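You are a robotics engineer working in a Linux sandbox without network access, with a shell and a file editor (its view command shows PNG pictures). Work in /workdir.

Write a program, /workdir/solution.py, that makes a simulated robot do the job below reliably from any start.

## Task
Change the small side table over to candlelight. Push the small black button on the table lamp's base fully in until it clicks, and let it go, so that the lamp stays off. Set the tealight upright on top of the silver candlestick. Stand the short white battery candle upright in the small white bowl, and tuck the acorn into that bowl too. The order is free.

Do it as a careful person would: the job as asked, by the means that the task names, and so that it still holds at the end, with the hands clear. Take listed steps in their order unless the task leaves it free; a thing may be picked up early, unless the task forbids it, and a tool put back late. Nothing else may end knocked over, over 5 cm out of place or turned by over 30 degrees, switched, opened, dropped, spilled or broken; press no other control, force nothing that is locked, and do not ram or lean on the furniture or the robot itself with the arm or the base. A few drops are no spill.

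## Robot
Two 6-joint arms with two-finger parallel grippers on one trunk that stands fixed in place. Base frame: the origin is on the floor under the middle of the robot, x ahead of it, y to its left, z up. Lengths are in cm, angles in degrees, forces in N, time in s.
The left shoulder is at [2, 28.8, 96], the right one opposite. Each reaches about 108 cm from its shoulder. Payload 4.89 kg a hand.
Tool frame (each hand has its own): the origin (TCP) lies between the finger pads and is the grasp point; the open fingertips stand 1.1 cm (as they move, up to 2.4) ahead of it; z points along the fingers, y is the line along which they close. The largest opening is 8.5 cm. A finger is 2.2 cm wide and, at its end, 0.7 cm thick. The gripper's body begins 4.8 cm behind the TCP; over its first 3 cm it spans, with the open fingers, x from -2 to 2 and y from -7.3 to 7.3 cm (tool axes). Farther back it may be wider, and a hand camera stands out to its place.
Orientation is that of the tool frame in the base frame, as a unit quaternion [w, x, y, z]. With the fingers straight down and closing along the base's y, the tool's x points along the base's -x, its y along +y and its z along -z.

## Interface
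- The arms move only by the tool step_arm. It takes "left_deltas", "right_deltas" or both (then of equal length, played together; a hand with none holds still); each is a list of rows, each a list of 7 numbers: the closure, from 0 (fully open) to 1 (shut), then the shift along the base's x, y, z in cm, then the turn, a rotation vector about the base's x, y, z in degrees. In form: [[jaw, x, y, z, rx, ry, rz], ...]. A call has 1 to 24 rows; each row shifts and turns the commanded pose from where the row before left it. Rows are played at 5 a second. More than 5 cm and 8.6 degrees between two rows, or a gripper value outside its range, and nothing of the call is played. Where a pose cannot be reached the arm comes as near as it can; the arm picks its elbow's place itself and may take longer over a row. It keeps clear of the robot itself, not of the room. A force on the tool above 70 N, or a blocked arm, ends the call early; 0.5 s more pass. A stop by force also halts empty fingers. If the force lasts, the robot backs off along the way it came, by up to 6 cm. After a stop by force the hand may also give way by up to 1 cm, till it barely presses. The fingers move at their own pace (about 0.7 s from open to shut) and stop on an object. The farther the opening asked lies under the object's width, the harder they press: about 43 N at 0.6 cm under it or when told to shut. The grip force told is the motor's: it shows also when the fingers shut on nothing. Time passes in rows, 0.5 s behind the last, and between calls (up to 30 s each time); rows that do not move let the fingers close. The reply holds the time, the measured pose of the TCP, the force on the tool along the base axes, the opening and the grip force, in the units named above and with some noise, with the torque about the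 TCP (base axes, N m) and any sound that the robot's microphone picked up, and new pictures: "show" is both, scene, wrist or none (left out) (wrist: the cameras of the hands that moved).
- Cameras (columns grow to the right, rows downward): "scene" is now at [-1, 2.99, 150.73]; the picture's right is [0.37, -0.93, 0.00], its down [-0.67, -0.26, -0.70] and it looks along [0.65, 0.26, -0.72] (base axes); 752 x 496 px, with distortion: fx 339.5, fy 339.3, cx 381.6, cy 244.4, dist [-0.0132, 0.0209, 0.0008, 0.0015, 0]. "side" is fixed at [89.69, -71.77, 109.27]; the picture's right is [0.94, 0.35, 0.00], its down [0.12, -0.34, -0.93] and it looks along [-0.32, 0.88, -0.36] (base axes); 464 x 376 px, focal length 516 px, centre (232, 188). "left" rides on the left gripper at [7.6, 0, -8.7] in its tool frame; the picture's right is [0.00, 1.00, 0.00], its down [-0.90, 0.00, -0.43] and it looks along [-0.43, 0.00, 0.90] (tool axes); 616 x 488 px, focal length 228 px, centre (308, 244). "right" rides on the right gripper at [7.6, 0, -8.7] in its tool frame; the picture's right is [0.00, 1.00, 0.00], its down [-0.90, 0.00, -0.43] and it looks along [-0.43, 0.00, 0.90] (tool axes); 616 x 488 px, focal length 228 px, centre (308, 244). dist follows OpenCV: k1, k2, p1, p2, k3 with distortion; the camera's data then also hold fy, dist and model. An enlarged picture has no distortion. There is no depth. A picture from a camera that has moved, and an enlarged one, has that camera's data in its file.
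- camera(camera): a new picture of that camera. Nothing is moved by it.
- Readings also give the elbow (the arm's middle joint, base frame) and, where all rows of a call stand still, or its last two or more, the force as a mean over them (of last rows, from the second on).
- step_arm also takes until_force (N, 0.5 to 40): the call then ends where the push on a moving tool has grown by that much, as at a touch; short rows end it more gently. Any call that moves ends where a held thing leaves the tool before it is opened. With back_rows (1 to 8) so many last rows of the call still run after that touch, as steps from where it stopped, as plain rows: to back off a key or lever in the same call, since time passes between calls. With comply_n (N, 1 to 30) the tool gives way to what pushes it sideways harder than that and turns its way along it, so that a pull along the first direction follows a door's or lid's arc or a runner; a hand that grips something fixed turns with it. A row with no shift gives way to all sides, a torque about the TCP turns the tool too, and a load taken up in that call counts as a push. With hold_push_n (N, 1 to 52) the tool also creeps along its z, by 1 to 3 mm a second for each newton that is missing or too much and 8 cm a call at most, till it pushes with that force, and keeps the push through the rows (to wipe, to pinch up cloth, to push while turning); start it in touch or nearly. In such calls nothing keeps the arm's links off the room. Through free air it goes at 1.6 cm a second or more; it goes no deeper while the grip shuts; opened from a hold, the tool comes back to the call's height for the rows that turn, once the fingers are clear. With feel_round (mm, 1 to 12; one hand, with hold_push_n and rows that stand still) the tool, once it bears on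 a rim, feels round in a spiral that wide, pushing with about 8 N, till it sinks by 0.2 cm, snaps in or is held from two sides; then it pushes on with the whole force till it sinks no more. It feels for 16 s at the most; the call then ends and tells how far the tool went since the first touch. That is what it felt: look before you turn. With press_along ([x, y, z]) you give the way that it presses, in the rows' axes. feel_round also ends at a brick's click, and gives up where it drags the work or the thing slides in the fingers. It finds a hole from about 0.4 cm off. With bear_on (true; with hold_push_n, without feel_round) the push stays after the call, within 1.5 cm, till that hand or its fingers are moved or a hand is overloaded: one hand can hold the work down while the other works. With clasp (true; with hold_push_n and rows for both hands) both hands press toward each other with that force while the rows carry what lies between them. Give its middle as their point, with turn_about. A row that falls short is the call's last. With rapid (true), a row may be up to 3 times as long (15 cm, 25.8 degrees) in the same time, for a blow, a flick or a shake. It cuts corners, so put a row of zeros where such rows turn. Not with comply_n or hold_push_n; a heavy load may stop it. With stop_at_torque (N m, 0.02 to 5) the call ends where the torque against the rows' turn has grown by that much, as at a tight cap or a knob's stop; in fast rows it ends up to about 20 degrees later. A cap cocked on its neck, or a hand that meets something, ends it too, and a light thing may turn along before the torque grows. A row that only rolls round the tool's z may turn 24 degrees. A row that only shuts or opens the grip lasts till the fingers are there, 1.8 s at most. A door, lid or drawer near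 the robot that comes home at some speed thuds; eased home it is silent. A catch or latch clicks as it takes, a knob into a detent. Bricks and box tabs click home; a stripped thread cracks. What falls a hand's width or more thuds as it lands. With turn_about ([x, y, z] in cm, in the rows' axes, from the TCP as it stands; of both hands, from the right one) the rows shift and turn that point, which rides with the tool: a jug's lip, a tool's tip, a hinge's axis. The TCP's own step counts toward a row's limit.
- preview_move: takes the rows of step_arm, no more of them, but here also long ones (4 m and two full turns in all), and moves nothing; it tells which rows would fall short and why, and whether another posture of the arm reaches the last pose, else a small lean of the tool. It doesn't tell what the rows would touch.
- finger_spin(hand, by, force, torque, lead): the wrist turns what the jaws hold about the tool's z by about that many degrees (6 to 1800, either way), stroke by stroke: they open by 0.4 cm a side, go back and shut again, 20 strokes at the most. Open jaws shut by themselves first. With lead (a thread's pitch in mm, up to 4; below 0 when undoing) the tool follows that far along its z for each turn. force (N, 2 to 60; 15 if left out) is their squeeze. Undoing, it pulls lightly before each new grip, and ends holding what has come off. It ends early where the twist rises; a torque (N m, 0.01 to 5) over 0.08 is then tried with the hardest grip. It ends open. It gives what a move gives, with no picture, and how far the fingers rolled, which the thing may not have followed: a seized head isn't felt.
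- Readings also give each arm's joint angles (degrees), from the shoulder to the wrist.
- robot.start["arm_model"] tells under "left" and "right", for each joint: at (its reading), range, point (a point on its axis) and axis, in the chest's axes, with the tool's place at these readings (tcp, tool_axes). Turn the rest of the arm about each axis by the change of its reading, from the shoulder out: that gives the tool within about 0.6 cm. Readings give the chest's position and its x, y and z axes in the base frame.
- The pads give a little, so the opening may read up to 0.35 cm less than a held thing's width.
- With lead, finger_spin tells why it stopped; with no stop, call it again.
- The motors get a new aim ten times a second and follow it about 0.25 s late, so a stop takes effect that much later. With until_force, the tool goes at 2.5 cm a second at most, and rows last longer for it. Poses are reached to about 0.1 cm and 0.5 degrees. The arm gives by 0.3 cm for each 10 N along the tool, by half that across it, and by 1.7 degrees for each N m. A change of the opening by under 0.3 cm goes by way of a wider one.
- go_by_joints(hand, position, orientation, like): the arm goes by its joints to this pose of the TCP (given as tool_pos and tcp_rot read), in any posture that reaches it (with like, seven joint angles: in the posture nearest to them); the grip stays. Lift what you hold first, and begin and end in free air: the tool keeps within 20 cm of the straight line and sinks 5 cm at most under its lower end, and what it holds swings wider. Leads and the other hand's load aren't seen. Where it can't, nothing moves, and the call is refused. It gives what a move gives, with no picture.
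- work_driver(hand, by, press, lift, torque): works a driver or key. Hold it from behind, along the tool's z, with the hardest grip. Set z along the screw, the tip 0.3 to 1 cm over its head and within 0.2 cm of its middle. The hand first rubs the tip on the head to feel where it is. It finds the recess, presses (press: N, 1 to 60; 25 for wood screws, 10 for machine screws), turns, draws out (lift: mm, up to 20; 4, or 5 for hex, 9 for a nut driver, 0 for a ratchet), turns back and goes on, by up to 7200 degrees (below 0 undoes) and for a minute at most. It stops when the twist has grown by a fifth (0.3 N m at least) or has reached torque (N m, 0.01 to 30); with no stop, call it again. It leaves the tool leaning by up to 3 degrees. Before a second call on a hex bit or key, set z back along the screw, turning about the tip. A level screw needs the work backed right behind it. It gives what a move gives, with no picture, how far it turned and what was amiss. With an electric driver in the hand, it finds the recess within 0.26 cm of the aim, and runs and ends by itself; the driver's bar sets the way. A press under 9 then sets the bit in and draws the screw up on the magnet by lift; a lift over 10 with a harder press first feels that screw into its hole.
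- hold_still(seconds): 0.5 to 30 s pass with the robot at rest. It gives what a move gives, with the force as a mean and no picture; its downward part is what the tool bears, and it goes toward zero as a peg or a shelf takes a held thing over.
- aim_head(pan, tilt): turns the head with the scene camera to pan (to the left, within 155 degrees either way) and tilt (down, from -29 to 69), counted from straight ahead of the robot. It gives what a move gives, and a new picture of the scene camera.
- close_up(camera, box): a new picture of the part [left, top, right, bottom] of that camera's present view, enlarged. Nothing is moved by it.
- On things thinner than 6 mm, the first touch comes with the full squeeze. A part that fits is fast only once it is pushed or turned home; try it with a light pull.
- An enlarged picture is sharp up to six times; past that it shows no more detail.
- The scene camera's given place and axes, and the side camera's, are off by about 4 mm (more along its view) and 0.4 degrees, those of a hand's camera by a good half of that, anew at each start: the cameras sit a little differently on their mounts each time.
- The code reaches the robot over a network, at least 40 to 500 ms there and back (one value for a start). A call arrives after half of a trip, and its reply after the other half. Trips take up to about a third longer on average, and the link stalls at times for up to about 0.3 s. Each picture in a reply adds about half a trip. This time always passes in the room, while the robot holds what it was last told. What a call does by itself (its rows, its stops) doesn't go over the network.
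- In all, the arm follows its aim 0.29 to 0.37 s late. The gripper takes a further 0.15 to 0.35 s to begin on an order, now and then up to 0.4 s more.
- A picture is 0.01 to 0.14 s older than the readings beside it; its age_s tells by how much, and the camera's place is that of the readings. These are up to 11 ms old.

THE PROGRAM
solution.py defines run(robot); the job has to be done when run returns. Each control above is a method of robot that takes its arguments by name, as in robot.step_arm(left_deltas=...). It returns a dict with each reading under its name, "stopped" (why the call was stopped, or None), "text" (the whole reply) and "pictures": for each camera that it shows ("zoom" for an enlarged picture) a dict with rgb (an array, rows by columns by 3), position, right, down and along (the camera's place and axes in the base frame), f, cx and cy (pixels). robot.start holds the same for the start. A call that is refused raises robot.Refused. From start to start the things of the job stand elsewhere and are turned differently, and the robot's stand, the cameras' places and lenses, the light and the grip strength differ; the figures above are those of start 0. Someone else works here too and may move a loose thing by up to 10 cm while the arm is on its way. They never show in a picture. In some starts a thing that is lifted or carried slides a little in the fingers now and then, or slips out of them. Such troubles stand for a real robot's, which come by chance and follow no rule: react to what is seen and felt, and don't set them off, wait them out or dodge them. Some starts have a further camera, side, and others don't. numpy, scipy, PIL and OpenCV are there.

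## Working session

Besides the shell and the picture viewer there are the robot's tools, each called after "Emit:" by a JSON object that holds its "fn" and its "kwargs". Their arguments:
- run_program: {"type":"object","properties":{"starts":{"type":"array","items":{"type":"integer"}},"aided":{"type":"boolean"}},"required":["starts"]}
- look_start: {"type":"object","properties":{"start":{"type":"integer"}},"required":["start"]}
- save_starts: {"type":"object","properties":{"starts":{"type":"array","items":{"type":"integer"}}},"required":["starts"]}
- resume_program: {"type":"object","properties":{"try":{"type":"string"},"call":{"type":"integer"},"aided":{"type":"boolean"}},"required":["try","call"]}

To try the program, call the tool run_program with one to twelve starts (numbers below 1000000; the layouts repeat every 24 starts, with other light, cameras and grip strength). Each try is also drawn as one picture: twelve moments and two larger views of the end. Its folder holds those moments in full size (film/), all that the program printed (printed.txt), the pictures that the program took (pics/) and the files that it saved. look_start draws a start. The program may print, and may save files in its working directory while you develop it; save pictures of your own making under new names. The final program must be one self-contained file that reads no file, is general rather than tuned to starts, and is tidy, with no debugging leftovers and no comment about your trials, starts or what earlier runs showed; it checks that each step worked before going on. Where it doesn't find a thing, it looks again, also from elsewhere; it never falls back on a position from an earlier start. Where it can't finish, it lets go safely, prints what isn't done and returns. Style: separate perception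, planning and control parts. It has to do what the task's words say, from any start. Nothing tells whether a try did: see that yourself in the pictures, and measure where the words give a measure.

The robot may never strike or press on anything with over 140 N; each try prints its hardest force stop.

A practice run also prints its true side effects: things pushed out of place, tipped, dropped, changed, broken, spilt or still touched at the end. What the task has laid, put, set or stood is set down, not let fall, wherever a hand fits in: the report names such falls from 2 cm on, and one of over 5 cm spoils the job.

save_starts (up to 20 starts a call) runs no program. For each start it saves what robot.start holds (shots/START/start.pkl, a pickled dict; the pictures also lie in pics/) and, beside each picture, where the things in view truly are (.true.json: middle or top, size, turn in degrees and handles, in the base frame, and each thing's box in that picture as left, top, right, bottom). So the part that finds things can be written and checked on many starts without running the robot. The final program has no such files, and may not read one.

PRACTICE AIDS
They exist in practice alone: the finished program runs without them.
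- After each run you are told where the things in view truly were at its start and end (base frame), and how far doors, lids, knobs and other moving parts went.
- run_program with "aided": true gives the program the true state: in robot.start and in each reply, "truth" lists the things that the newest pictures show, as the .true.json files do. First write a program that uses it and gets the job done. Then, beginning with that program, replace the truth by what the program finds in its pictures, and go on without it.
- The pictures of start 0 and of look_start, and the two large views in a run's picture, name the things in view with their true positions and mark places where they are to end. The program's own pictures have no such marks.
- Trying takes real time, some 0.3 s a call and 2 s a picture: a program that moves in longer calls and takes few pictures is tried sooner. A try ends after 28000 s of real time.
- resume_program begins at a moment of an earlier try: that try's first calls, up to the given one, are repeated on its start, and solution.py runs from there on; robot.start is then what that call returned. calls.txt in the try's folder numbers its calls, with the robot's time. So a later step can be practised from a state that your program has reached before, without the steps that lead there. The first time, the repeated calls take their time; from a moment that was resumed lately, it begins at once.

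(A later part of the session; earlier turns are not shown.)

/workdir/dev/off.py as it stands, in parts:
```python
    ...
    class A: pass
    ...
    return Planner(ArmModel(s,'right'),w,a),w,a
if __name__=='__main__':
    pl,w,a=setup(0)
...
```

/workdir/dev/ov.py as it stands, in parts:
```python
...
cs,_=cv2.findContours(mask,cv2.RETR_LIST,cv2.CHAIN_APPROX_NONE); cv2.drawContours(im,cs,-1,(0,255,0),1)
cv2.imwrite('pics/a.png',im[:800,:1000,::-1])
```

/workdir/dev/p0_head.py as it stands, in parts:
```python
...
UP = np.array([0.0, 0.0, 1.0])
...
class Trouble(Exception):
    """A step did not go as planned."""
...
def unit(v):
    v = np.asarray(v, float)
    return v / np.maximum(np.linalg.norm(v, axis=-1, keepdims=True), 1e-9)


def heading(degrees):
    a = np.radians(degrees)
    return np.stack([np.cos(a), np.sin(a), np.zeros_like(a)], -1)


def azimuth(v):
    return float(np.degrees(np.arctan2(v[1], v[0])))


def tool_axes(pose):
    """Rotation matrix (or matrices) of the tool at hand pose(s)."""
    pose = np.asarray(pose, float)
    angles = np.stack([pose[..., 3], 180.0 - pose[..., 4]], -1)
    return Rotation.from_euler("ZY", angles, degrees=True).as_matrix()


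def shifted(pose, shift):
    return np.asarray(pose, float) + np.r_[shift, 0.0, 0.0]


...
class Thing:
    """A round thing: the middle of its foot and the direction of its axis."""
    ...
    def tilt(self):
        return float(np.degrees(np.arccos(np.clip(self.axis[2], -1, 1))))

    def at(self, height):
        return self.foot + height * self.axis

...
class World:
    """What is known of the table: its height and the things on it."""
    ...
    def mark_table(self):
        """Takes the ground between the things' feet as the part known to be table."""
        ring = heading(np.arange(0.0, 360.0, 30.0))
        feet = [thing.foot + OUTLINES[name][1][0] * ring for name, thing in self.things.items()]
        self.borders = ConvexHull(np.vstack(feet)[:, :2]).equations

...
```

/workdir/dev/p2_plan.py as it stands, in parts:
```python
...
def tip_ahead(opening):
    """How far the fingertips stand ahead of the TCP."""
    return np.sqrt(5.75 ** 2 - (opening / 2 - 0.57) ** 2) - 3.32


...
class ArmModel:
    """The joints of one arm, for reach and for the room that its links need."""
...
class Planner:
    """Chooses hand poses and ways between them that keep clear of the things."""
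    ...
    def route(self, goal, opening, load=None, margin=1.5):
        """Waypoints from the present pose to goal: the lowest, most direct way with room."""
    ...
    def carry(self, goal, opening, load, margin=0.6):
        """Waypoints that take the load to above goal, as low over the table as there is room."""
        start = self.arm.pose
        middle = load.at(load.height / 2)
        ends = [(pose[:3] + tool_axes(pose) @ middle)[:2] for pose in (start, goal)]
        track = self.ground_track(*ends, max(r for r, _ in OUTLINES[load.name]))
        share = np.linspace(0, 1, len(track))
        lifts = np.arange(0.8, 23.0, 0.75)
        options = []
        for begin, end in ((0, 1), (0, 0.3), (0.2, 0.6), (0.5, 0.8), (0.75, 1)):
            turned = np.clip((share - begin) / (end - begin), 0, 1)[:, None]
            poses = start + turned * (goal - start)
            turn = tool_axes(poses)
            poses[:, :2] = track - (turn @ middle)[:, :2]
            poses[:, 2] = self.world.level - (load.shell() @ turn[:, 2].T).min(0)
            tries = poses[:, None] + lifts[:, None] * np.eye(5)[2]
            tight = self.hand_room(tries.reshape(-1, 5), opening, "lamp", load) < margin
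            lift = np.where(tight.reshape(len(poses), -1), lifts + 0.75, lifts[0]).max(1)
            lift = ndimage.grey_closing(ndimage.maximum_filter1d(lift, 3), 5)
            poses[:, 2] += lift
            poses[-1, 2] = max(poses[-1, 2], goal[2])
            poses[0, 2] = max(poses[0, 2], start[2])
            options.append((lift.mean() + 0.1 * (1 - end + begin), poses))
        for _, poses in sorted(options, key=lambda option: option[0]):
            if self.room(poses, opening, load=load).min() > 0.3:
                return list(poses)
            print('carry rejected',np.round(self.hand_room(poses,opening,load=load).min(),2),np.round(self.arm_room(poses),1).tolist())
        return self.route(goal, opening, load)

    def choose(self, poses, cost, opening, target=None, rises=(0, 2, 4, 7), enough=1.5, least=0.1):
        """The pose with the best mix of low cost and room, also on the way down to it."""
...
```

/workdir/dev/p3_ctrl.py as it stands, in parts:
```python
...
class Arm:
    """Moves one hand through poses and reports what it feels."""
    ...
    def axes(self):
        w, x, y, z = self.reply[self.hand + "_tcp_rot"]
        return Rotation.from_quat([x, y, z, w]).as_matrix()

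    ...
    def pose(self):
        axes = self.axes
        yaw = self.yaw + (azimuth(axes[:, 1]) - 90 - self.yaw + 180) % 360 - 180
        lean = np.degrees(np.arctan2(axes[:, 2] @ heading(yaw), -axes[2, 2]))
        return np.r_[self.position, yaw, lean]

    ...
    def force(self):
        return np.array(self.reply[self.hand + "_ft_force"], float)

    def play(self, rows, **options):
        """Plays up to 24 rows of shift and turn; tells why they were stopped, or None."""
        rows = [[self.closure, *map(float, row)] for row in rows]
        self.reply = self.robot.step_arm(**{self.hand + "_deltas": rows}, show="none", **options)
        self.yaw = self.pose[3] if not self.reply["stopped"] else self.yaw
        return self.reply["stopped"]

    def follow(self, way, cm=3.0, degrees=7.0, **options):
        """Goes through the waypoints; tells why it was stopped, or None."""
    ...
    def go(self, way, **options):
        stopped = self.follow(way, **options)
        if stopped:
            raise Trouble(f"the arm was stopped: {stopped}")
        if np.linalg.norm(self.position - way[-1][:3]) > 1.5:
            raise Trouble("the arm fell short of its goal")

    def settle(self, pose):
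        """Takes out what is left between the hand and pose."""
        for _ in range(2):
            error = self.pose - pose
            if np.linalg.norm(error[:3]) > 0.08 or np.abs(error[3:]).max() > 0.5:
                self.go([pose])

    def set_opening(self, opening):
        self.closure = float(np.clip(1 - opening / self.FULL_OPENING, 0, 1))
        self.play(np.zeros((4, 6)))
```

```bash
cd /workdir; cat > dev/exp1.py <<'E'
import pickle
CAM=np.array([7.6,0,-8.7]); CAM_AXES=np.array([[0,1,0],[-0.9033,0,-0.429],[-0.429,0,0.9033]])
def run(robot):
    np.set_printoptions(suppress=True,linewidth=160)
    arm=Arm(robot,'right'); other=Arm(robot,'left')
    N={'small bowl':'bowl','short battery candle':'candle','tealight':'tealight','acorn':'acorn','candlestick':'candlestick','table lamp':'lamp'}
    world=World(61.0,{}); tilt={}; log=[]; held=[None]
    def upd(r,say=None):
        for t in r['truth']:
            if t['name'] in N:
                n=N[t['name']]; tilt[n]=t['tilt']
                if n!=held[0] and n in world.things and np.linalg.norm(world.things[n].foot[:2]-t['centre'][:2])>0.3: print('  MOVED',n,world.things[n].foot,t['centre'],arm.reply['clock'])
                world.things[n]=Thing(n,np.r_[t['centre'][:2],t['foot_top_z'][0]])
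                if say and n in say: print('   ',n,t['centre'],'tilt',t['tilt'],t['foot_top_z'])
            if 'switch' in t['name']: world.button=np.array(t['handles'][0])
    def look(tag,say=None,cam='right',at=None,rad=0):
        if at is None: r=robot.camera(camera=cam); p=r['pictures'][cam]
        else:
            if cam=='right': A=CAM_AXES@arm.axes.T; d=A@(at-arm.position-arm.axes@CAM); f,cx,cy,W,H=228.4,308,244,616,488
            else: d=np.array([head[k] for k in ('right','down','along')])@(at-head['position']); f,cx,cy,W,H=head['f'],head['cx'],head['cy'],752,496
            h=min(max(f*rad/d[2],H/12),H/2); w=h*W/H; u=np.clip(cx+f*d[0]/d[2],w,W-w); v=np.clip(cy+f*d[1]/d[2],h,H-h)
            r=robot.close_up(camera=cam,box=[int(u-w),int(v-h),int(u+w),int(v+h)]); p=r['pictures']['zoom']
        upd(r,say); log.append(dict(tag=tag,cam=cam,pic=p,truth=r['truth'],pose=arm.pose,opening=arm.opening,axes=arm.axes)); pickle.dump(log,open('log.pkl','wb'))
    def rep(s): print(s,arm.reply['clock'],np.round(arm.pose,1),arm.force,arm.opening,(arm.reply['stopped'] or '')[:70],{k:v for k,v in arm.reply.items() if 'sound' in k or 'hear' in k} or '')
    upd(robot.start)
    other.go([np.array([30,28,92,0,0.])])
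    r=robot.aim_head(pan=5,tilt=50); upd(r); world.mark_table(); head=r['pictures']['scene']; log.append(dict(tag='head0',cam='scene',pic=head,truth=r['truth']))
    pl=Planner(ArmModel(robot.start,'right'),world,arm)
    T=world.things
    look('head',cam='scene',at=T['bowl'].foot+[5,8,5],rad=25)
    F=T['bowl'].foot+[7,4,3]
    for yaw,lean,dist in ((90,30,32),(50,12,27),(5,25,32),(-70,-22,27)):
        poses=np.array([[0,0,0,yaw+dy,lean+dl] for dy in (0,-10,10) for dl in (0,-5,5)],float); R=tool_axes(poses)
        poses[:,:3]=F-R@(CAM+dist*np.array([-0.2,0,0.98]))
        poses=np.vstack([poses+np.r_[b*unit(F-T['lamp'].foot)*[1,1,0],0,0] for b in (0,4,8,12)])
        g,room=pl.choose(poses,np.arange(len(poses))*.01,8.5,rises=(0,),enough=3)
        arm.go(pl.route(g,8.5,margin=2.5),cm=4,degrees=8); look('survey',at=F+[0,2,0],rad=18)
    def pick(name,opening,width,leans,yaws,pref,tipz=None):
        for k in range(4):
            t=T[name]; was=t.foot.copy()
            poses=np.array([[0,0,0,y,l] for y in yaws for l in leans],float); R=tool_axes(poses)
            if name=='candle': poses[:,:3]=t.foot+[0,0,6.0]
            else:
                poses[:,:3]=t.foot-R@[0,0,tip_ahead(width)]; s=np.sin(np.radians(poses[:,4]))
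                poses[:,2]+=0.35+1.1*abs(s); poses[:,:3]+=heading(poses[:,3])*(1.3*s)[:,None]
            g,room=pl.choose(poses,abs(poses[:,3]-pref[0])/400+abs(poses[:,4]-pref[1])/100,opening,name)
            print(name,'grasp',np.round(g,1),round(room,2))
            arm.go(pl.route(shifted(g,[0,0,7]),arm.opening)); arm.set_opening(opening); look('above '+name)
            if np.linalg.norm(T[name].foot-was)>0.3: continue
            s=arm.follow([g],cm=1.0,until_force=5)
            if s: rep('down')
            look('at '+name)
            if np.linalg.norm(T[name].foot-was)<0.3: break
            arm.go([shifted(g,[0,0,7])])
        arm.settle(g); arm.set_opening(0); held[0]=name; look('held '+name,at=T[name].at(T[name].height/2),rad=5)
        t=T.pop(name); R=arm.axes
        if arm.opening<1: raise Trouble('empty')
        return Thing(name,R.T@(t.foot-arm.position),R.T@UP)
    def place(load,foot,yaw,lean,rise,op,extra=0.5):
        g=np.r_[0.,0,0,yaw,lean]; g[:3]=foot-tool_axes(g)@load.foot
        way=pl.carry(shifted(g,[0,0,rise]),arm.opening,load); print(arm.reply['clock'],len(way),np.round(way,0)[::5,:3].tolist())
        arm.go(way,cm=1.2); look('over '+load.name); t=T.pop(load.name)
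        d=t.foot-(arm.position+arm.axes@load.foot)
        if np.linalg.norm(d)>.2 or tilt[load.name]>3: print('   slide',np.round(d,2),tilt[load.name])
        if load.name!='acorn': g[:3]-=d
        arm.go([np.r_[g[:2],arm.pose[2],g[3:]],shifted(g,[0,0,1])],cm=1); look('low '+load.name); T.pop(load.name)
        s=arm.follow([shifted(g,[0,0,-extra])],cm=0.2,until_force=2.5)
        if s and 'left the' in s: raise Trouble(s)
        print('touch',round(arm.pose[2]-g[2],2))
        arm.set_opening(op)
        arm.go([shifted(arm.pose,[0,0,rise])],cm=1); look('done '+load.name,[load.name]); held[0]=None
    def do(name):
        if name=='candle':
            load=pick('candle',8.5,6,(15,20,25),range(-30,131,10),(75,20))
            place(load,T['bowl'].foot+0.6*heading(161.)+[0,0,0.4],70,arm.pose[4],5.5,7.2)
        if name=='acorn':
            load=pick('acorn',4.5,2.3,(-15,-20),range(-130,31,10),(-70,-15))
            d=unit((T['bowl'].foot-T['candle'].foot)*[1,1,0])
            place(load,T['bowl'].foot+d*3.8+[0,0,1.3],azimuth(d),-13,5.5,3.0)
        if name=='tealight':
            load=pick('tealight',5.8,3.8,(36,),range(-30,131,10),(70,36))
            place(load,T['candlestick'].at(14),50,36,2,5.8)
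    for name in ('candle','acorn','tealight'):
        for k in range(3):
            try:
                do(name); break
            except Trouble as e:
                rep('TROUBLE '+str(e)); look('lost '+name,[name]); robot.camera(camera='side')
                arm.go([shifted(arm.pose,-4*arm.axes[:,2])]); arm.set_opening(8.5); look('lost '+name,[name]); held[0]=None
                if name not in T or tilt[name]>20 or T[name].foot[2]<60: T.pop(name,0); return
    arm.go([shifted(arm.pose,-8*arm.axes[:,2])])
    arm.set_opening(0)
    poses=np.array([[0,0,0,y,l] for y in range(40,150,5) for l in (35,40,45)],float)
    poses[:,:3]=world.button-tool_axes(poses)@[1.0,0,2.4]
    g,room=pl.choose(poses+[0,0,1.5,0,0],abs(poses[:,3]-95)/200+poses[:,4]/200,0,rises=(0,1.5),enough=3); print('button',g,room)
    arm.go(pl.route(shifted(g,-7*tool_axes(g)[:,2]),0)); look('button far',at=world.button,rad=9); arm.go([g],cm=1); arm.settle(g); look('button near',at=world.button,rad=5)
    arm.follow([shifted(g,[0,0,-2.3])],cm=0.15,until_force=2); rep('press'); robot.camera(camera='side')
    arm.follow([shifted(arm.pose,[0,0,-0.8])],cm=0.1,until_force=10); rep('press')
    arm.go([g],cm=1); rep('up'); arm.go([shifted(g,-12*tool_axes(g)[:,2])]); arm.go(pl.route(np.array([62,-25,88,40,10.]),0)); look('end',None,'scene'); look('end',cam='scene',at=T['bowl'].foot+[5,8,5],rad=25)
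E
sed -i "/carry rejected/d" dev/p2_plan.py; sed -i "s/        return self.route(goal, opening, load)/        print('carry fallback'); return self.route(goal, opening, load)/" dev/p2_plan.py
cat dev/p0_head.py dev/p2_plan.py dev/p3_ctrl.py dev/exp1.py > solution.py
```

```text
(no output)
```

Emit:
{"fn": "run_program", "kwargs": {"starts": [2,6], "aided": true}}

```text
start 2: the program ran to its end; ended at 144 s after 81 calls; force stops 0; side effects: none; picture: runs/007_start2/film.png
truly, at the start (base frame, cm): table lamp switch middle [76.9, 19.4, 64.3], slid to -0.0 (shut 0.0, open 0.3); tealight middle [76.5, -1.7, 61.8], turned 65.0 degrees; candlestick middle [64.0, 10.5, 68.0], turned 0.0 degrees; short battery candle middle [84.0, -5.0, 65.9], turned 0.0 degrees; acorn bowl top [65.0, -2.0, 61.4], turned 0.0 degrees; acorn middle [82.0, 3.0, 62.5], turned 0.0 degrees; small bowl middle [65.0, -2.0, 63.5], turned 0.0 degrees; table lamp middle [74.1, 24.0, 94.3], turned 0.0 degrees
truly, at the end (base frame, cm): table lamp switch middle [76.9, 19.4, 64.3], slid to -0.0 (shut 0.0, open 0.3); tealight middle [64.0, 10.4, 75.8], turned -5.0 degrees; candlestick middle [64.0, 10.5, 68.0], turned 0.0 degrees; short battery candle middle [64.4, -1.9, 66.3], turned -1.0 degrees; acorn bowl top [65.1, -2.0, 61.4], turned 1.0 degrees; acorn middle [68.7, -2.3, 63.8], turned 50.0 degrees; small bowl middle [65.1, -2.0, 63.5], turned 1.0 degrees; table lamp middle [74.1, 24.0, 94.3], turned 0.0 degrees
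truly, parts that move: table lamp switch slides from 0 (shut) to 3 (open) mm: -0 at the start, -0 to 2.3 on the way, -0 at the end
candle grasp [84. -5. 67. 70. 20.] 3.25
  MOVED candle [84. -5. 61.] [85.2, -2.3, 65.9] 22.9
candle grasp [85.2 -2.3 67.  70.  20. ] 3.2
33.2 38 [[85.0, -2.0, 68.0], [87.0, 2.0, 68.0], [86.0, 6.0, 68.0], [82.0, 9.0, 68.0], [77.0, 7.0, 68.0], [73.0, 5.0, 68.0], [69.0, 3.0, 73.0], [66.0, -1.0, 73.0]]
touch -0.06
    candle [64.5, -1.9, 66.3] tilt 0 [61.4, 71.3]
acorn grasp [ 82.1   2.7  64.  -70.  -15. ] 2.19
71.4 18 [[82.0, 3.0, 65.0], [78.0, 3.0, 65.0], [74.0, 1.0, 69.0], [70.0, -2.0, 72.0]]
   slide [-0.12  0.13  0.3 ] 11
touch 0.36
    acorn [68.7, -2.3, 63.8] tilt 31 [61.8, 65.8]
tealight grasp [ 76.8  -2.2  63.8 120.   36. ] 1.62
102.2 22 [[77.0, -2.0, 65.0], [75.0, 2.0, 67.0], [73.0, 6.0, 67.0], [69.0, 9.0, 79.0], [65.0, 10.0, 79.0]]
touch -0.07
    tealight [64.0, 10.4, 75.8] tilt 0 [75.0, 76.7]
button [76.98627978 18.41381756 68.80416306 95.         45.        ] 1.450000023841858
press 133.7 [77.  18.5 67.3 95.  45. ] [0.3 0.6 2. ] 0.0 stopped in row 15 (right hand): the force on the tool changed by as mu {'heard': 'click'}
press 136.3 [77.1 18.5 67.1 95.  45. ] [-0.1 -2.1  2.4] 0.0 stopped in row 8 (right hand): the force on the tool changed by as muc 
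up 137.6 [76.9 18.4 68.7 95.  45. ] [ 0.3 -0.1  0.3] 0.0

start 6: the program ran to its end; ended at 127 s after 76 calls; force stops 0; side effects: none; picture: runs/007_start6/film.png
truly, at the start (base frame, cm): table lamp switch middle [71.9, 19.4, 64.3], slid to -0.0 (shut 0.0, open 0.3); tealight middle [70.5, -6.0, 61.8], turned 0.0 degrees; candlestick middle [59.0, 10.5, 68.0], turned 0.0 degrees; short battery candle middle [78.6, -4.0, 65.9], turned 16.0 degrees; acorn bowl top [60.0, -2.0, 61.4], turned 0.0 degrees; acorn middle [69.4, -0.9, 62.5], turned 104.0 degrees; small bowl middle [60.0, -2.0, 63.5], turned 0.0 degrees; table lamp middle [69.1, 24.0, 94.3], turned 0.0 degrees
truly, at the end (base frame, cm): table lamp switch middle [71.9, 19.4, 64.3], slid to -0.0 (shut 0.0, open 0.3); tealight middle [59.0, 10.5, 75.8], turned -50.0 degrees; candlestick middle [59.0, 10.5, 68.0], turned 0.0 degrees; short battery candle middle [59.6, -1.8, 66.3], turned 16.0 degrees; acorn bowl top [60.0, -2.0, 61.4], turned -1.0 degrees; acorn middle [63.3, -3.3, 63.9], turned 110.0 degrees; small bowl middle [60.0, -2.0, 63.5], turned -1.0 degrees; table lamp middle [69.1, 24.0, 94.3], turned 0.0 degrees
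truly, parts that move: table lamp switch slides from 0 (shut) to 3 (open) mm: -0 at the start, -0 to 2.2 on the way, -0 at the end
candle grasp [78.6 -4.  67.  70.  20. ] 3.91
28.6 28 [[79.0, -4.0, 68.0], [75.0, -1.0, 68.0], [72.0, 3.0, 68.0], [68.0, 5.0, 68.0], [65.0, 3.0, 73.0], [61.0, -1.0, 73.0]]
touch 0.02
    candle [59.5, -1.8, 66.3] tilt 0 [61.4, 71.3]
acorn grasp [ 69.6  -1.   64.  -30.  -15. ] 0.63
60.5 9 [[70.0, -1.0, 70.0], [66.0, -3.0, 70.0]]
touch 0.23
    acorn [63.3, -3.3, 63.9] tilt 12 [62.1, 65.8]
tealight grasp [ 70.6  -6.6  63.8 100.   36. ] 1.47
86.3 24 [[71.0, -7.0, 65.0], [70.0, -2.0, 67.0], [68.0, 2.0, 69.0], [65.0, 6.0, 69.0], [61.0, 8.0, 79.0]]
touch -0.05
    tealight [59.0, 10.5, 75.8] tilt 0 [75.0, 76.7]
button [71.98627978 18.41381756 68.80416306 95.         45.        ] 1.450000023841858
press 117.8 [72.  18.3 67.3 95.4 45.1] [0.6 0.1 1. ] 0.0 stopped in row 14 (right hand): the force on the tool changed by as mu {'heard': 'click'}
press 120.5 [72.  18.3 67.1 95.4 45.5] [0.7 1.  2.2] 0.0 stopped in row 8 (right hand): the force on the tool changed by as muc 
up 121.6 [72.  18.4 68.7 94.9 44.7] [-0.4  0.4 -0.1] 0.0
```

```bash
cd /workdir; ls runs/007_start2; tail -12 runs/007_start2/calls.txt; cat > dev/logm.py <<'E'
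import pickle,sys,cv2,numpy as np
def mont(ims,cols,w,out,labels=None):
    h=int(w*0.8); M=np.zeros((h*((len(ims)+cols-1)//cols),w*cols,3),np.uint8)
    for k,im in enumerate(ims):
        s=min(w/im.shape[1],h/im.shape[0]); im=cv2.resize(np.ascontiguousarray(im),None,fx=s,fy=s,interpolation=cv2.INTER_AREA)[:h,:w]
        im=np.ascontiguousarray(im)
        if labels: cv2.putText(im,labels[k],(3,14),0,.5,(255,255,0))
        M[k//cols*h:k//cols*h+im.shape[0],k%cols*w:k%cols*w+im.shape[1]]=im
    cv2.imwrite(out,M[:,:,::-1])
if __name__=='__main__':
    L=pickle.load(open(sys.argv[1]+'/log.pkl','rb'))
    idx=[i for i,e in enumerate(L) if len(sys.argv)<5 or any(t in e['tag'] for t in sys.argv[4:])]
    mont([L[i]['pic']['rgb'] for i in idx],int(sys.argv[2]),int(sys.argv[3]),'pics/a.png',[f"{i} {L[i]['tag']}" for i in idx])
E
python3 dev/logm.py runs/007_start2 6 330
```

```text
calls.txt
film
film.png
log.pkl
pics
printed.txt
solution.py
70 126.3 s close_up
71 128.8 s step_arm
72 129.9 s step_arm
73 130.0 s close_up
74 133.7 s step_arm
75 133.8 s camera
76 136.3 s step_arm
77 137.6 s step_arm
78 139.4 s step_arm
79 143.1 s step_arm
80 143.3 s camera
81 143.6 s close_up
```

View /workdir/pics/a.png

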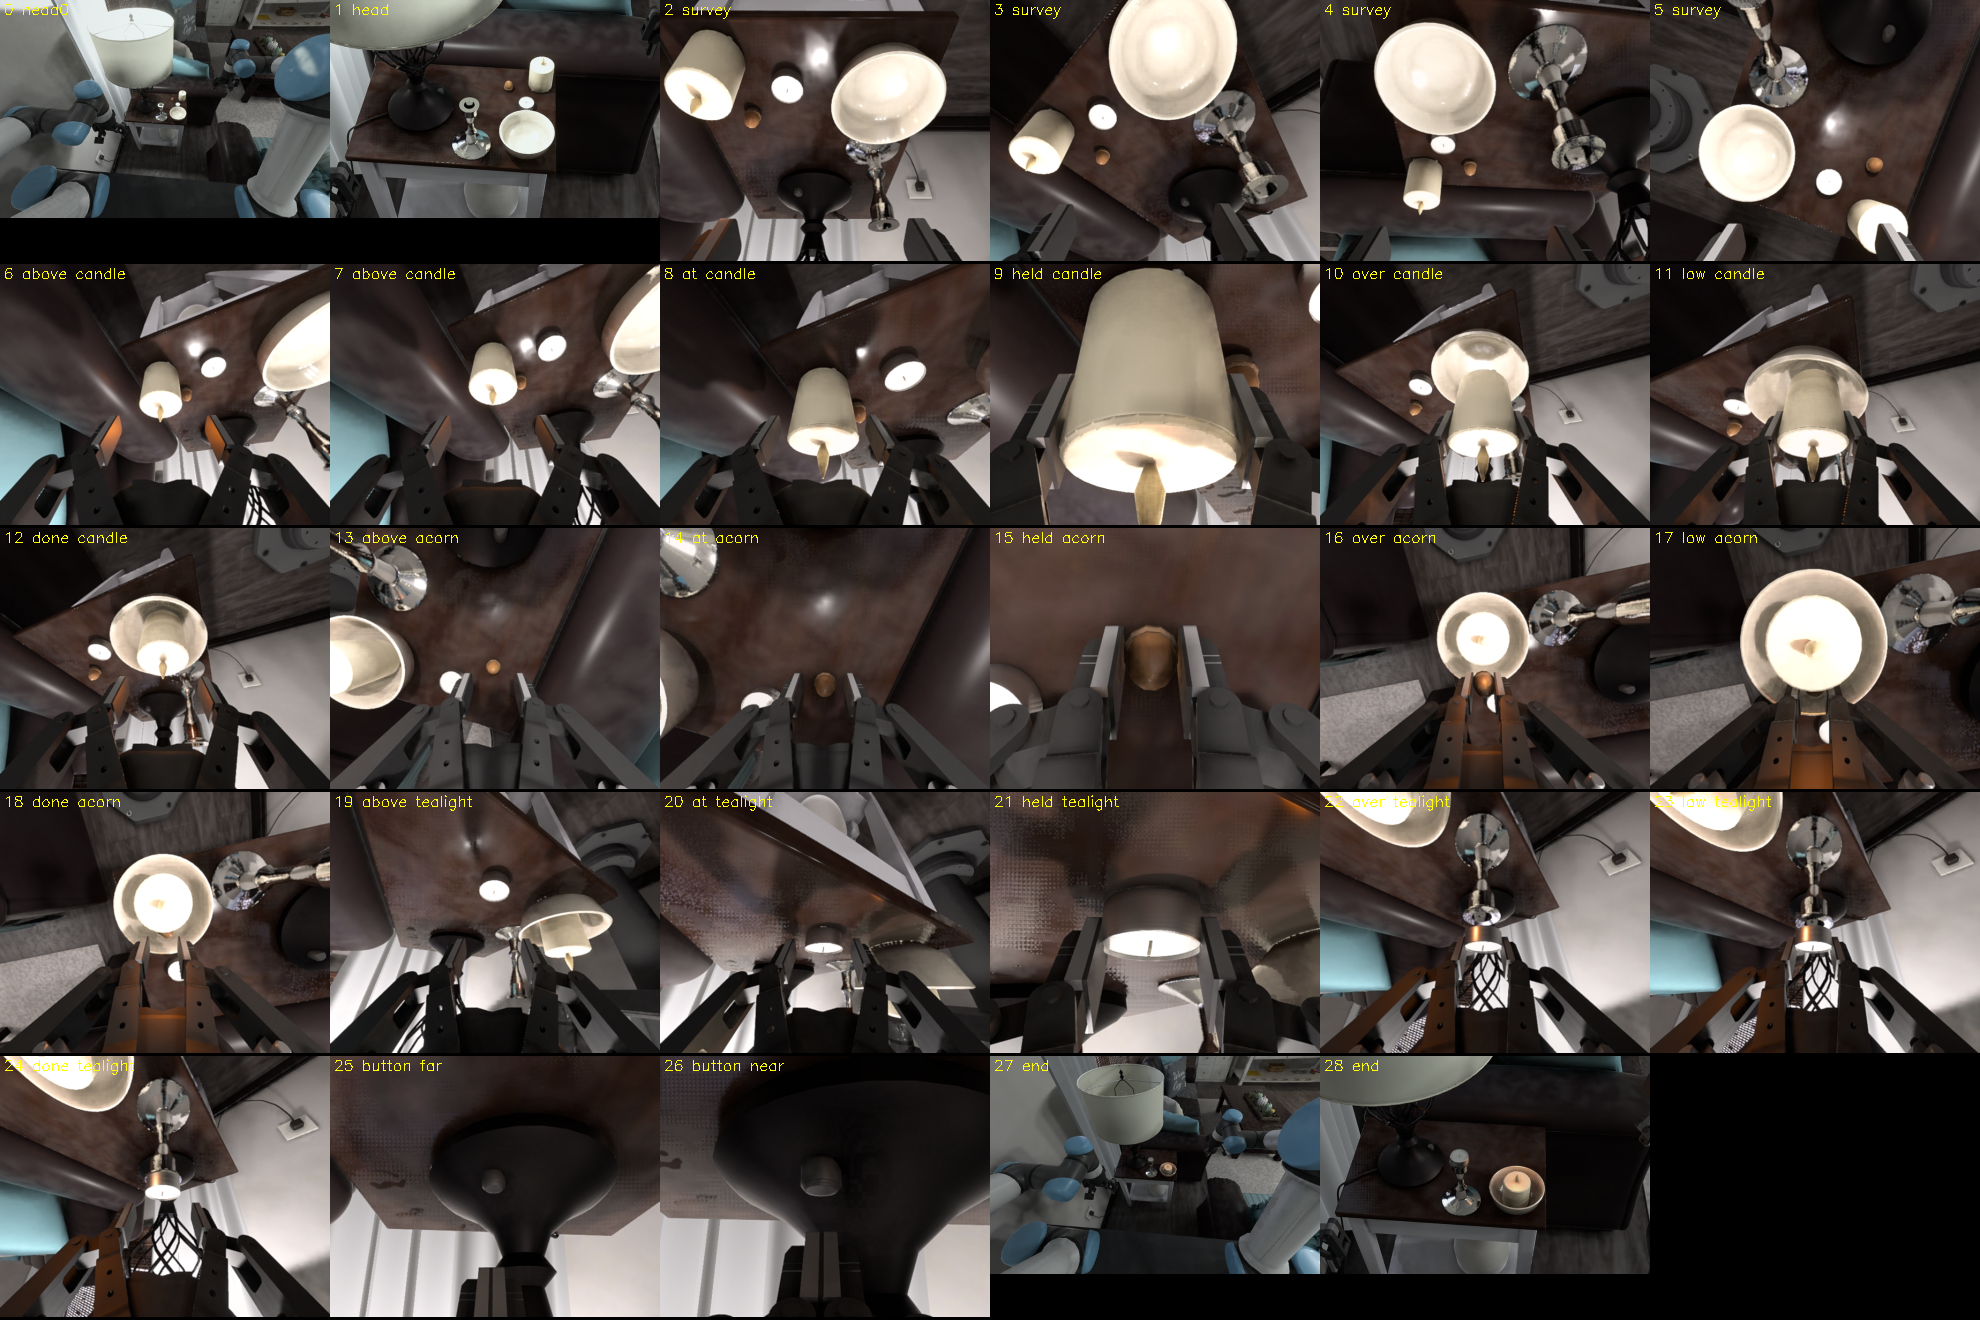

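```bash
cd /workdir; cp solution.py dev/exp1_full.py; cat dev/p0_head.py dev/p2_plan.py dev/p3_ctrl.py > solution.py; cat >> solution.py <<'E'
def run(robot):
    arm=Arm(robot,'right'); arm.yaw=95; arm.closure=1.0
    def sw(r): return [t for t in r['truth'] if 'switch' in t['name']]
    print(list(robot.start))
    arm.go([shifted(arm.pose,[0,0,-1.1])])
    for k in range(12):
        arm.play([[0,0,-0.1,0,0,0],[0]*6,[0]*6,[0]*6])
        r=robot.close_up(camera='right',box=[270,230,346,290])
        print(arm.position,arm.force,arm.reply.get('heard'),[(t['now'],t['centre']) for t in sw(r)])
        if arm.force[2]>22: break
    arm.go([shifted(arm.pose,[0,0,2])]); print(arm.reply.get('heard'))
E
```

```text
(no output)
```

Emit:
{"fn": "resume_program", "kwargs": {"try": "runs/007_start2", "call": 72, "aided": true}}

```text
start 2: the program ran to its end; ended at 153 s after 26 calls; force stops 0; side effects: none; picture: runs/008_start2/film.png
truly, at the start (base frame, cm): table lamp switch middle [76.9, 19.4, 64.3], slid to -0.0 (shut 0.0, open 0.3); tealight middle [76.5, -1.7, 61.8], turned 65.0 degrees; candlestick middle [64.0, 10.5, 68.0], turned 0.0 degrees; short battery candle middle [84.0, -5.0, 65.9], turned 0.0 degrees; acorn bowl top [65.0, -2.0, 61.4], turned 0.0 degrees; acorn middle [82.0, 3.0, 62.5], turned 0.0 degrees; small bowl middle [65.0, -2.0, 63.5], turned 0.0 degrees; table lamp middle [74.1, 24.0, 94.3], turned 0.0 degrees
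truly, at the end (base frame, cm): table lamp switch middle [76.9, 19.4, 64.3], slid to -0.0 (shut 0.0, open 0.3); tealight middle [64.0, 10.4, 75.8], turned -6.0 degrees; candlestick middle [64.0, 10.5, 68.0], turned 0.0 degrees; short battery candle middle [64.5, -2.0, 66.3], turned -4.0 degrees; acorn middle [68.8, -2.3, 63.9], turned 40.0 degrees; small bowl middle [65.1, -2.1, 63.5], turned -2.0 degrees; table lamp middle [74.1, 24.0, 94.3], turned 0.0 degrees; striped crock middle [73.8, 6.5, 27.9], turned 0.0 degrees
truly, parts that move: table lamp switch slides from 0 (shut) to 3 (open) mm: -0 at the start, -0 to 2.8 on the way, -0 at the end
['stopped', 'text', 'clock', 'left_tool_pos', 'left_tcp_rot', 'left_ft_force', 'left_ft_torque', 'left_opening', 'left_grasp_force', 'left_joint angles', 'left_elbow', 'right_tool_pos', 'right_tcp_rot', 'right_ft_force', 'right_ft_torque', 'right_opening', 'right_grasp_force', 'right_joint angles', 'right_elbow', "right joints allow a turn about the tool's z of", 'chest position', 'chest axes', 'head pan, tilt', 'truth', 'pictures', 'arm_model']
[77.   18.44 67.66] [ 0.6 -0.2  1.2] None [(-0.0, [76.9, 19.4, 64.3])]
[76.99 18.54 67.55] [-0.9 -0.3  1. ] None [(-0.0, [76.9, 19.4, 64.3])]
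[77.09 18.55 67.56] [-0.1  0.1 -0.8] None [(-0.0, [76.9, 19.4, 64.3])]
[77.1  18.45 67.34] [0.  0.1 0.8] None [(-0.0, [76.9, 19.4, 64.3])]
[77.1  18.45 67.35] [ 0.1  0.4 -0.1] None [(-0.0, [76.9, 19.4, 64.3])]
[77.09 18.45 67.21] [-0.6  0.8  2. ] click [(0.14, [76.9, 19.4, 64.2])]
[77.09 18.45 67.2 ] [-0.2  0.7  2.3] None [(0.14, [76.9, 19.4, 64.2])]
[77.04 18.42 67.08] [ 1.1 -0.5  2.3] None [(0.26, [76.9, 19.4, 64.1])]
[77.04 18.42 67.07] [-2.2 -2.8  4.9] None [(0.28, [76.9, 19.4, 64.0])]
[77.04 18.42 67.07] [ 0.1 -2.6  5.1] None [(0.28, [76.9, 19.4, 64.0])]
[77.04 18.42 67.06] [-1.9 -1.1  9.4] None [(0.28, [76.9, 19.4, 64.0])]
[77.05 18.42 67.06] [-2.8 -2.9  8.3] None [(0.28, [76.9, 19.4, 64.0])]
None
```

```bash
cd /workdir; python3 - <<'E'
s=open('dev/exp1.py').read()
s=s.replace("    np.set_printoptions(suppress=True,linewidth=160)\n","    np.set_printoptions(suppress=True,linewidth=160)\n")
s=s.replace("print(name,'grasp',np.round(g,1),round(room,2))","pass")
s=s.replace("; print(arm.reply['clock'],len(way),np.round(way,0)[::5,:3].tolist())","; t0[0]=arm.reply['clock']")
s=s.replace("held=[None]","held=[None]; t0=[0]")
s=s.replace("rep('TROUBLE '+str(e))","rep(f'TROUBLE {name} carry began {t0[0]} '+str(e)[:40])")
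s=s.replace("        print('touch',round(arm.pose[2]-g[2],2))\n","")
s=s.replace("look('done '+load.name,[load.name])","look('done '+load.name)")
s=s.replace("; print('button',g,room)","")
s=s.replace("rep('press'); robot.camera(camera='side')","pass")
s=s.replace("    arm.follow([shifted(arm.pose,[0,0,-0.8])],cm=0.1,until_force=10); rep('press')\n","    for k in range(10):\n        arm.play([[0,0,-0.12,0,0,0],[0]*6,[0]*6,[0]*6])\n        if arm.force[2]>7: break\n").replace(" rep('up');","")
open('dev/exp1.py','w').write(s)
E
cat dev/p0_head.py dev/p2_plan.py dev/p3_ctrl.py dev/exp1.py > solution.py
```

```text
(no output)
```

Emit:
{"fn": "run_program", "kwargs": {"starts": [3,5,8,9,10,13,17,21,23,24], "aided": true}}

```text
start 3: the program ran to its end; ended at 158 s after 82 calls; force stops 0; side effects: none; picture: runs/009_start3/film.png
truly, at the start (base frame, cm): table lamp switch middle [76.9, 19.4, 64.3], slid to -0.0 (shut 0.0, open 0.3); tealight middle [76.1, -4.8, 61.8], turned 149.0 degrees; candlestick middle [64.0, 10.5, 68.0], turned 0.0 degrees; short battery candle middle [84.0, -5.9, 65.9], turned 159.0 degrees; acorn bowl top [65.0, -2.0, 61.4], turned 0.0 degrees; acorn middle [82.0, 3.0, 62.5], turned 0.0 degrees; small bowl middle [65.0, -2.0, 63.5], turned 0.0 degrees; table lamp middle [74.1, 24.0, 94.3], turned 0.0 degrees
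truly, at the end (base frame, cm): table lamp switch middle [76.9, 19.4, 64.3], slid to -0.0 (shut 0.0, open 0.3); tealight middle [64.0, 10.5, 75.8], turned 91.0 degrees; candlestick middle [64.0, 10.5, 68.0], turned 0.0 degrees; short battery candle middle [64.7, -1.8, 66.3], turned 162.0 degrees; acorn bowl top [65.2, -2.0, 61.4], turned 3.0 degrees; acorn middle [68.3, -3.5, 63.9], turned 40.0 degrees; small bowl middle [65.2, -2.0, 63.5], turned 3.0 degrees; table lamp middle [74.1, 24.0, 94.3], turned 0.0 degrees
truly, parts that move: table lamp switch slides from 0 (shut) to 3 (open) mm: -0 at the start, -0 to 2.8 on the way, -0 at the end

start 5: the program ran to its end; ended at 137 s after 81 calls; force stops 0; side effects: none; picture: runs/009_start5/film.png
truly, at the start (base frame, cm): table lamp switch middle [76.9, 19.4, 64.3], slid to -0.0 (shut 0.0, open 0.3); tealight middle [75.5, -6.0, 61.8], turned 0.0 degrees; candlestick middle [64.0, 10.5, 68.0], turned 0.0 degrees; short battery candle middle [84.0, -5.0, 65.9], turned 0.0 degrees; acorn bowl top [65.0, -2.0, 61.4], turned 0.0 degrees; acorn middle [74.6, -0.5, 62.5], turned 157.0 degrees; small bowl middle [65.0, -2.0, 63.5], turned 0.0 degrees; table lamp middle [74.1, 24.0, 94.3], turned 0.0 degrees
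truly, at the end (base frame, cm): table lamp switch middle [76.9, 19.4, 64.3], slid to -0.0 (shut 0.0, open 0.3); tealight middle [63.9, 10.5, 75.8], turned -50.0 degrees; candlestick middle [64.0, 10.5, 68.0], turned 0.0 degrees; short battery candle middle [64.5, -1.9, 66.3], turned -3.0 degrees; acorn bowl top [65.0, -2.0, 61.4], turned 0.0 degrees; acorn middle [68.1, -3.6, 63.9], turned 169.0 degrees; small bowl middle [65.0, -2.0, 63.5], turned 0.0 degrees; table lamp middle [74.1, 24.0, 94.3], turned 0.0 degrees
truly, parts that move: table lamp switch slides from 0 (shut) to 3 (open) mm: -0 at the start, -0 to 2.8 on the way, -0 at the end
  MOVED candle [84. -5. 61.] [84.5, 0.9, 65.9] 22.8

start 8: the program ran to its end; ended at 145 s after 84 calls; force stops 0; side effects: none; picture: runs/009_start8/film.png
truly, at the start (base frame, cm): table lamp switch middle [71.9, 19.4, 64.3], slid to -0.0 (shut 0.0, open 0.3); tealight middle [70.5, -6.0, 61.8], turned 0.0 degrees; candlestick middle [59.0, 10.5, 68.0], turned 0.0 degrees; short battery candle middle [79.1, -3.7, 65.9], turned 114.0 degrees; acorn bowl top [60.0, -2.0, 61.4], turned 0.0 degrees; acorn middle [77.0, 3.0, 62.5], turned 0.0 degrees; small bowl middle [60.0, -2.0, 63.5], turned 0.0 degrees; table lamp middle [69.1, 24.0, 94.3], turned 0.0 degrees
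truly, at the end (base frame, cm): table lamp switch middle [71.9, 19.4, 64.3], slid to -0.0 (shut 0.0, open 0.3); tealight middle [59.1, 10.4, 75.8], turned -47.0 degrees; candlestick middle [59.0, 10.5, 68.0], turned 0.0 degrees; short battery candle middle [59.7, -1.8, 66.3], turned 116.0 degrees; acorn bowl top [60.1, -2.0, 61.4], turned 2.0 degrees; acorn middle [63.4, -3.2, 63.9], turned 36.0 degrees; small bowl middle [60.1, -2.0, 63.5], turned 2.0 degrees; table lamp middle [69.1, 24.0, 94.3], turned 0.0 degrees
truly, parts that move: table lamp switch slides from 0 (shut) to 3 (open) mm: -0 at the start, -0 to 2.8 on the way, -0 at the end
  MOVED tealight [70.5 -6.  61. ] [73.2, -1.6, 61.8] 88.8
   slide [-0.02  0.04 -0.22] 0

start 9: the program ran to its end; ended at 127 s after 80 calls; force stops 0; side effects: none; picture: runs/009_start9/film.png
truly, at the start (base frame, cm): table lamp switch middle [71.9, 19.4, 64.3], slid to -0.0 (shut 0.0, open 0.3); tealight middle [70.5, -6.0, 61.8], turned 0.0 degrees; candlestick middle [59.0, 10.5, 68.0], turned 0.0 degrees; short battery candle middle [79.0, -5.0, 65.9], turned 0.0 degrees; acorn bowl top [60.0, -2.0, 61.4], turned 0.0 degrees; acorn middle [70.2, -1.1, 62.5], turned 77.0 degrees; small bowl middle [60.0, -2.0, 63.5], turned 0.0 degrees; table lamp middle [69.1, 24.0, 94.3], turned 0.0 degrees
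truly, at the end (base frame, cm): table lamp switch middle [71.9, 19.4, 64.3], slid to -0.0 (shut 0.0, open 0.3); tealight middle [59.0, 10.4, 75.8], turned -49.0 degrees; candlestick middle [59.0, 10.5, 68.0], turned 0.0 degrees; short battery candle middle [59.4, -1.9, 66.3], turned 0.0 degrees; acorn bowl top [60.0, -2.0, 61.4], turned 0.0 degrees; acorn middle [63.3, -2.5, 63.9], turned 115.0 degrees; small bowl middle [60.0, -2.0, 63.5], turned 0.0 degrees; table lamp middle [69.1, 24.0, 94.3], turned 0.0 degrees
truly, parts that move: table lamp switch slides from 0 (shut) to 3 (open) mm: -0 at the start, -0 to 2.8 on the way, -0 at the end
   slide [-0.14  0.12 -0.  ] 10
   slide [ 0.06 -0.02 -0.95] 1

start 10: the program ran to its end; ended at 158 s after 79 calls; force stops 0; side effects: none; picture: runs/009_start10/film.png
truly, at the start (base frame, cm): table lamp switch middle [71.9, 19.4, 64.3], slid to -0.0 (shut 0.0, open 0.3); tealight middle [72.2, -3.5, 61.8], turned -14.0 degrees; candlestick middle [59.0, 10.5, 68.0], turned 0.0 degrees; short battery candle middle [79.0, -5.0, 65.9], turned 0.0 degrees; acorn bowl top [60.0, -2.0, 61.4], turned 0.0 degrees; acorn middle [77.0, 3.0, 62.5], turned 0.0 degrees; small bowl middle [60.0, -2.0, 63.5], turned 0.0 degrees; table lamp middle [69.1, 24.0, 94.3], turned 0.0 degrees
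truly, at the end (base frame, cm): table lamp switch middle [71.9, 19.4, 64.3], slid to -0.0 (shut 0.0, open 0.3); tealight middle [58.9, 10.5, 75.8], turned -67.0 degrees; candlestick middle [59.0, 10.5, 68.0], turned 0.0 degrees; short battery candle middle [59.5, -1.9, 66.3], turned 0.0 degrees; acorn bowl top [60.0, -2.0, 61.4], turned 0.0 degrees; acorn middle [63.4, -2.5, 64.0], turned 53.0 degrees; small bowl middle [60.0, -2.0, 63.5], turned 0.0 degrees; table lamp middle [69.1, 24.0, 94.3], turned 0.0 degrees
truly, parts that move: table lamp switch slides from 0 (shut) to 3 (open) mm: -0 at the start, -0 to 2.8 on the way, -0 at the end
   slide [-0.01 -0.02 -0.3 ] 0

start 13: the program ran to its end; ended at 134 s after 81 calls; force stops 0; side effects: none; picture: runs/009_start13/film.png
truly, at the start (base frame, cm): table lamp switch middle [71.9, 19.4, 64.3], slid to -0.0 (shut 0.0, open 0.3); tealight middle [70.0, -4.6, 61.8], turned 66.0 degrees; candlestick middle [59.0, 10.5, 68.0], turned 0.0 degrees; short battery candle middle [76.9, -6.3, 65.9], turned -2.0 degrees; acorn bowl top [60.0, -2.0, 61.4], turned 0.0 degrees; acorn middle [77.0, 3.0, 62.5], turned 0.0 degrees; small bowl middle [60.0, -2.0, 63.5], turned 0.0 degrees; table lamp middle [69.1, 24.0, 94.3], turned 0.0 degrees
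truly, at the end (base frame, cm): table lamp switch middle [71.9, 19.4, 64.3], slid to -0.0 (shut 0.0, open 0.3); tealight middle [59.1, 10.5, 75.8], turned -14.0 degrees; candlestick middle [59.0, 10.5, 68.0], turned 0.0 degrees; short battery candle middle [59.7, -1.8, 66.3], turned -2.0 degrees; acorn bowl top [60.2, -2.1, 61.4], turned 0.0 degrees; acorn middle [63.2, -3.6, 63.8], turned 36.0 degrees; small bowl middle [60.2, -2.1, 63.5], turned 0.0 degrees; table lamp middle [69.1, 24.0, 94.3], turned 0.0 degrees
truly, parts that move: table lamp switch slides from 0 (shut) to 3 (open) mm: -0 at the start, -0 to 2.8 on the way, -0 at the end

start 17: the program ran to its end; ended at 160 s after 82 calls; force stops 0; side effects: none; picture: runs/009_start17/film.png
truly, at the start (base frame, cm): table lamp switch middle [76.9, 19.4, 64.3], slid to -0.0 (shut 0.0, open 0.3); tealight middle [75.5, -6.0, 61.8], turned 0.0 degrees; candlestick middle [64.0, 10.5, 68.0], turned 0.0 degrees; short battery candle middle [84.0, -5.0, 65.9], turned 0.0 degrees; acorn bowl top [65.0, -2.0, 61.4], turned 0.0 degrees; acorn middle [79.8, 0.6, 62.5], turned 88.0 degrees; small bowl middle [65.0, -2.0, 63.5], turned 0.0 degrees; table lamp middle [74.1, 24.0, 94.3], turned 0.0 degrees
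truly, at the end (base frame, cm): table lamp switch middle [76.9, 19.4, 64.3], slid to -0.0 (shut 0.0, open 0.3); tealight middle [64.1, 10.5, 75.8], turned -70.0 degrees; candlestick middle [64.0, 10.5, 68.0], turned 0.0 degrees; short battery candle middle [64.7, -1.9, 66.3], turned 2.0 degrees; acorn bowl top [65.4, -2.1, 61.4], turned 2.0 degrees; acorn middle [68.6, -2.7, 63.8], turned 136.0 degrees; small bowl middle [65.4, -2.1, 63.5], turned 2.0 degrees; table lamp middle [74.1, 24.0, 94.3], turned 0.0 degrees
truly, parts that move: table lamp switch slides from 0 (shut) to 3 (open) mm: -0 at the start, -0 to 2.8 on the way, -0 at the end
  MOVED candle [64.4 -1.8 61.4] [64.7, -1.9, 66.3] 92.3
  MOVED bowl [65. -2. 61.] [65.4, -2.1, 63.5] 92.3

start 21: the program ran to its end; ended at 151 s after 82 calls; force stops 0; side effects: none; picture: runs/009_start21/film.png
truly, at the start (base frame, cm): table lamp switch middle [76.9, 19.4, 64.3], slid to -0.0 (shut 0.0, open 0.3); tealight middle [75.7, -2.4, 61.8], turned 86.0 degrees; candlestick middle [64.0, 10.5, 68.0], turned 0.0 degrees; short battery candle middle [82.7, -6.4, 65.9], turned -98.0 degrees; acorn bowl top [65.0, -2.0, 61.4], turned 0.0 degrees; acorn middle [82.0, 3.0, 62.5], turned 0.0 degrees; small bowl middle [65.0, -2.0, 63.5], turned 0.0 degrees; table lamp middle [74.1, 24.0, 94.3], turned 0.0 degrees
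truly, at the end (base frame, cm): table lamp switch middle [76.9, 19.4, 64.3], slid to -0.0 (shut 0.0, open 0.3); tealight middle [64.1, 10.5, 75.8], turned 4.0 degrees; candlestick middle [64.0, 10.5, 68.0], turned 0.0 degrees; short battery candle middle [64.4, -1.8, 66.3], turned -98.0 degrees; acorn bowl top [65.0, -2.0, 61.4], turned 0.0 degrees; acorn middle [68.2, -3.2, 63.9], turned 49.0 degrees; small bowl middle [65.0, -2.0, 63.5], turned 0.0 degrees; table lamp middle [74.1, 24.0, 94.3], turned 0.0 degrees
truly, parts that move: table lamp switch slides from 0 (shut) to 3 (open) mm: -0 at the start, -0 to 2.8 on the way, -0 at the end
   slide [ 0.03 -0.02 -0.04] 6

start 23: the program ran to its end; ended at 132 s after 81 calls; force stops 0; side effects: none; picture: runs/009_start23/film.png
truly, at the start (base frame, cm): table lamp switch middle [71.9, 19.4, 64.3], slid to -0.0 (shut 0.0, open 0.3); tealight middle [71.3, -1.7, 61.8], turned 129.0 degrees; candlestick middle [59.0, 10.5, 68.0], turned 0.0 degrees; short battery candle middle [79.0, -5.8, 65.9], turned 93.0 degrees; acorn bowl top [60.0, -2.0, 61.4], turned 0.0 degrees; acorn middle [77.0, 3.0, 62.5], turned 0.0 degrees; small bowl middle [60.0, -2.0, 63.5], turned 0.0 degrees; table lamp middle [69.1, 24.0, 94.3], turned 0.0 degrees
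truly, at the end (base frame, cm): table lamp switch middle [71.9, 19.4, 64.3], slid to -0.0 (shut 0.0, open 0.3); tealight middle [59.1, 10.5, 75.8], turned 44.0 degrees; candlestick middle [59.0, 10.5, 68.0], turned 0.0 degrees; short battery candle middle [59.7, -1.9, 66.3], turned 96.0 degrees; acorn bowl top [60.2, -2.1, 61.4], turned 0.0 degrees; acorn middle [63.3, -3.6, 63.9], turned 43.0 degrees; small bowl middle [60.2, -2.1, 63.5], turned 0.0 degrees; table lamp middle [69.1, 24.0, 94.3], turned 0.0 degrees
truly, parts that move: table lamp switch slides from 0 (shut) to 3 (open) mm: -0 at the start, -0 to 2.8 on the way, -0 at the end

start 24: the program ran to its end; ended at 127 s after 78 calls; force stops 0; side effects: none; picture: runs/009_start24/film.png
truly, at the start (base frame, cm): table lamp switch middle [76.9, 19.4, 64.3], slid to -0.0 (shut 0.0, open 0.3); tealight middle [76.8, -6.7, 61.8], turned 154.0 degrees; candlestick middle [64.0, 10.5, 68.0], turned 0.0 degrees; short battery candle middle [84.0, -5.0, 65.9], turned 0.0 degrees; acorn bowl top [65.0, -2.0, 61.4], turned 0.0 degrees; acorn middle [76.0, -0.8, 62.5], turned 89.0 degrees; small bowl middle [65.0, -2.0, 63.5], turned 0.0 degrees; table lamp middle [74.1, 24.0, 94.3], turned 0.0 degrees
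truly, at the end (base frame, cm): table lamp switch middle [76.9, 19.4, 64.3], slid to -0.0 (shut 0.0, open 0.3); tealight middle [63.9, 10.5, 75.8], turned 114.0 degrees; candlestick middle [64.0, 10.5, 68.0], turned 0.0 degrees; short battery candle middle [64.5, -1.9, 66.3], turned -1.0 degrees; acorn bowl top [65.0, -2.1, 61.4], turned -1.0 degrees; acorn middle [68.1, -3.6, 63.8], turned 105.0 degrees; small bowl middle [65.0, -2.1, 63.5], turned -1.0 degrees; table lamp middle [74.1, 24.0, 94.3], turned 0.0 degrees
truly, parts that move: table lamp switch slides from 0 (shut) to 3 (open) mm: -0 at the start, -0 to 2.8 on the way, -0 at the end
   slide [ 0.08 -0.09 -0.53] 1
```

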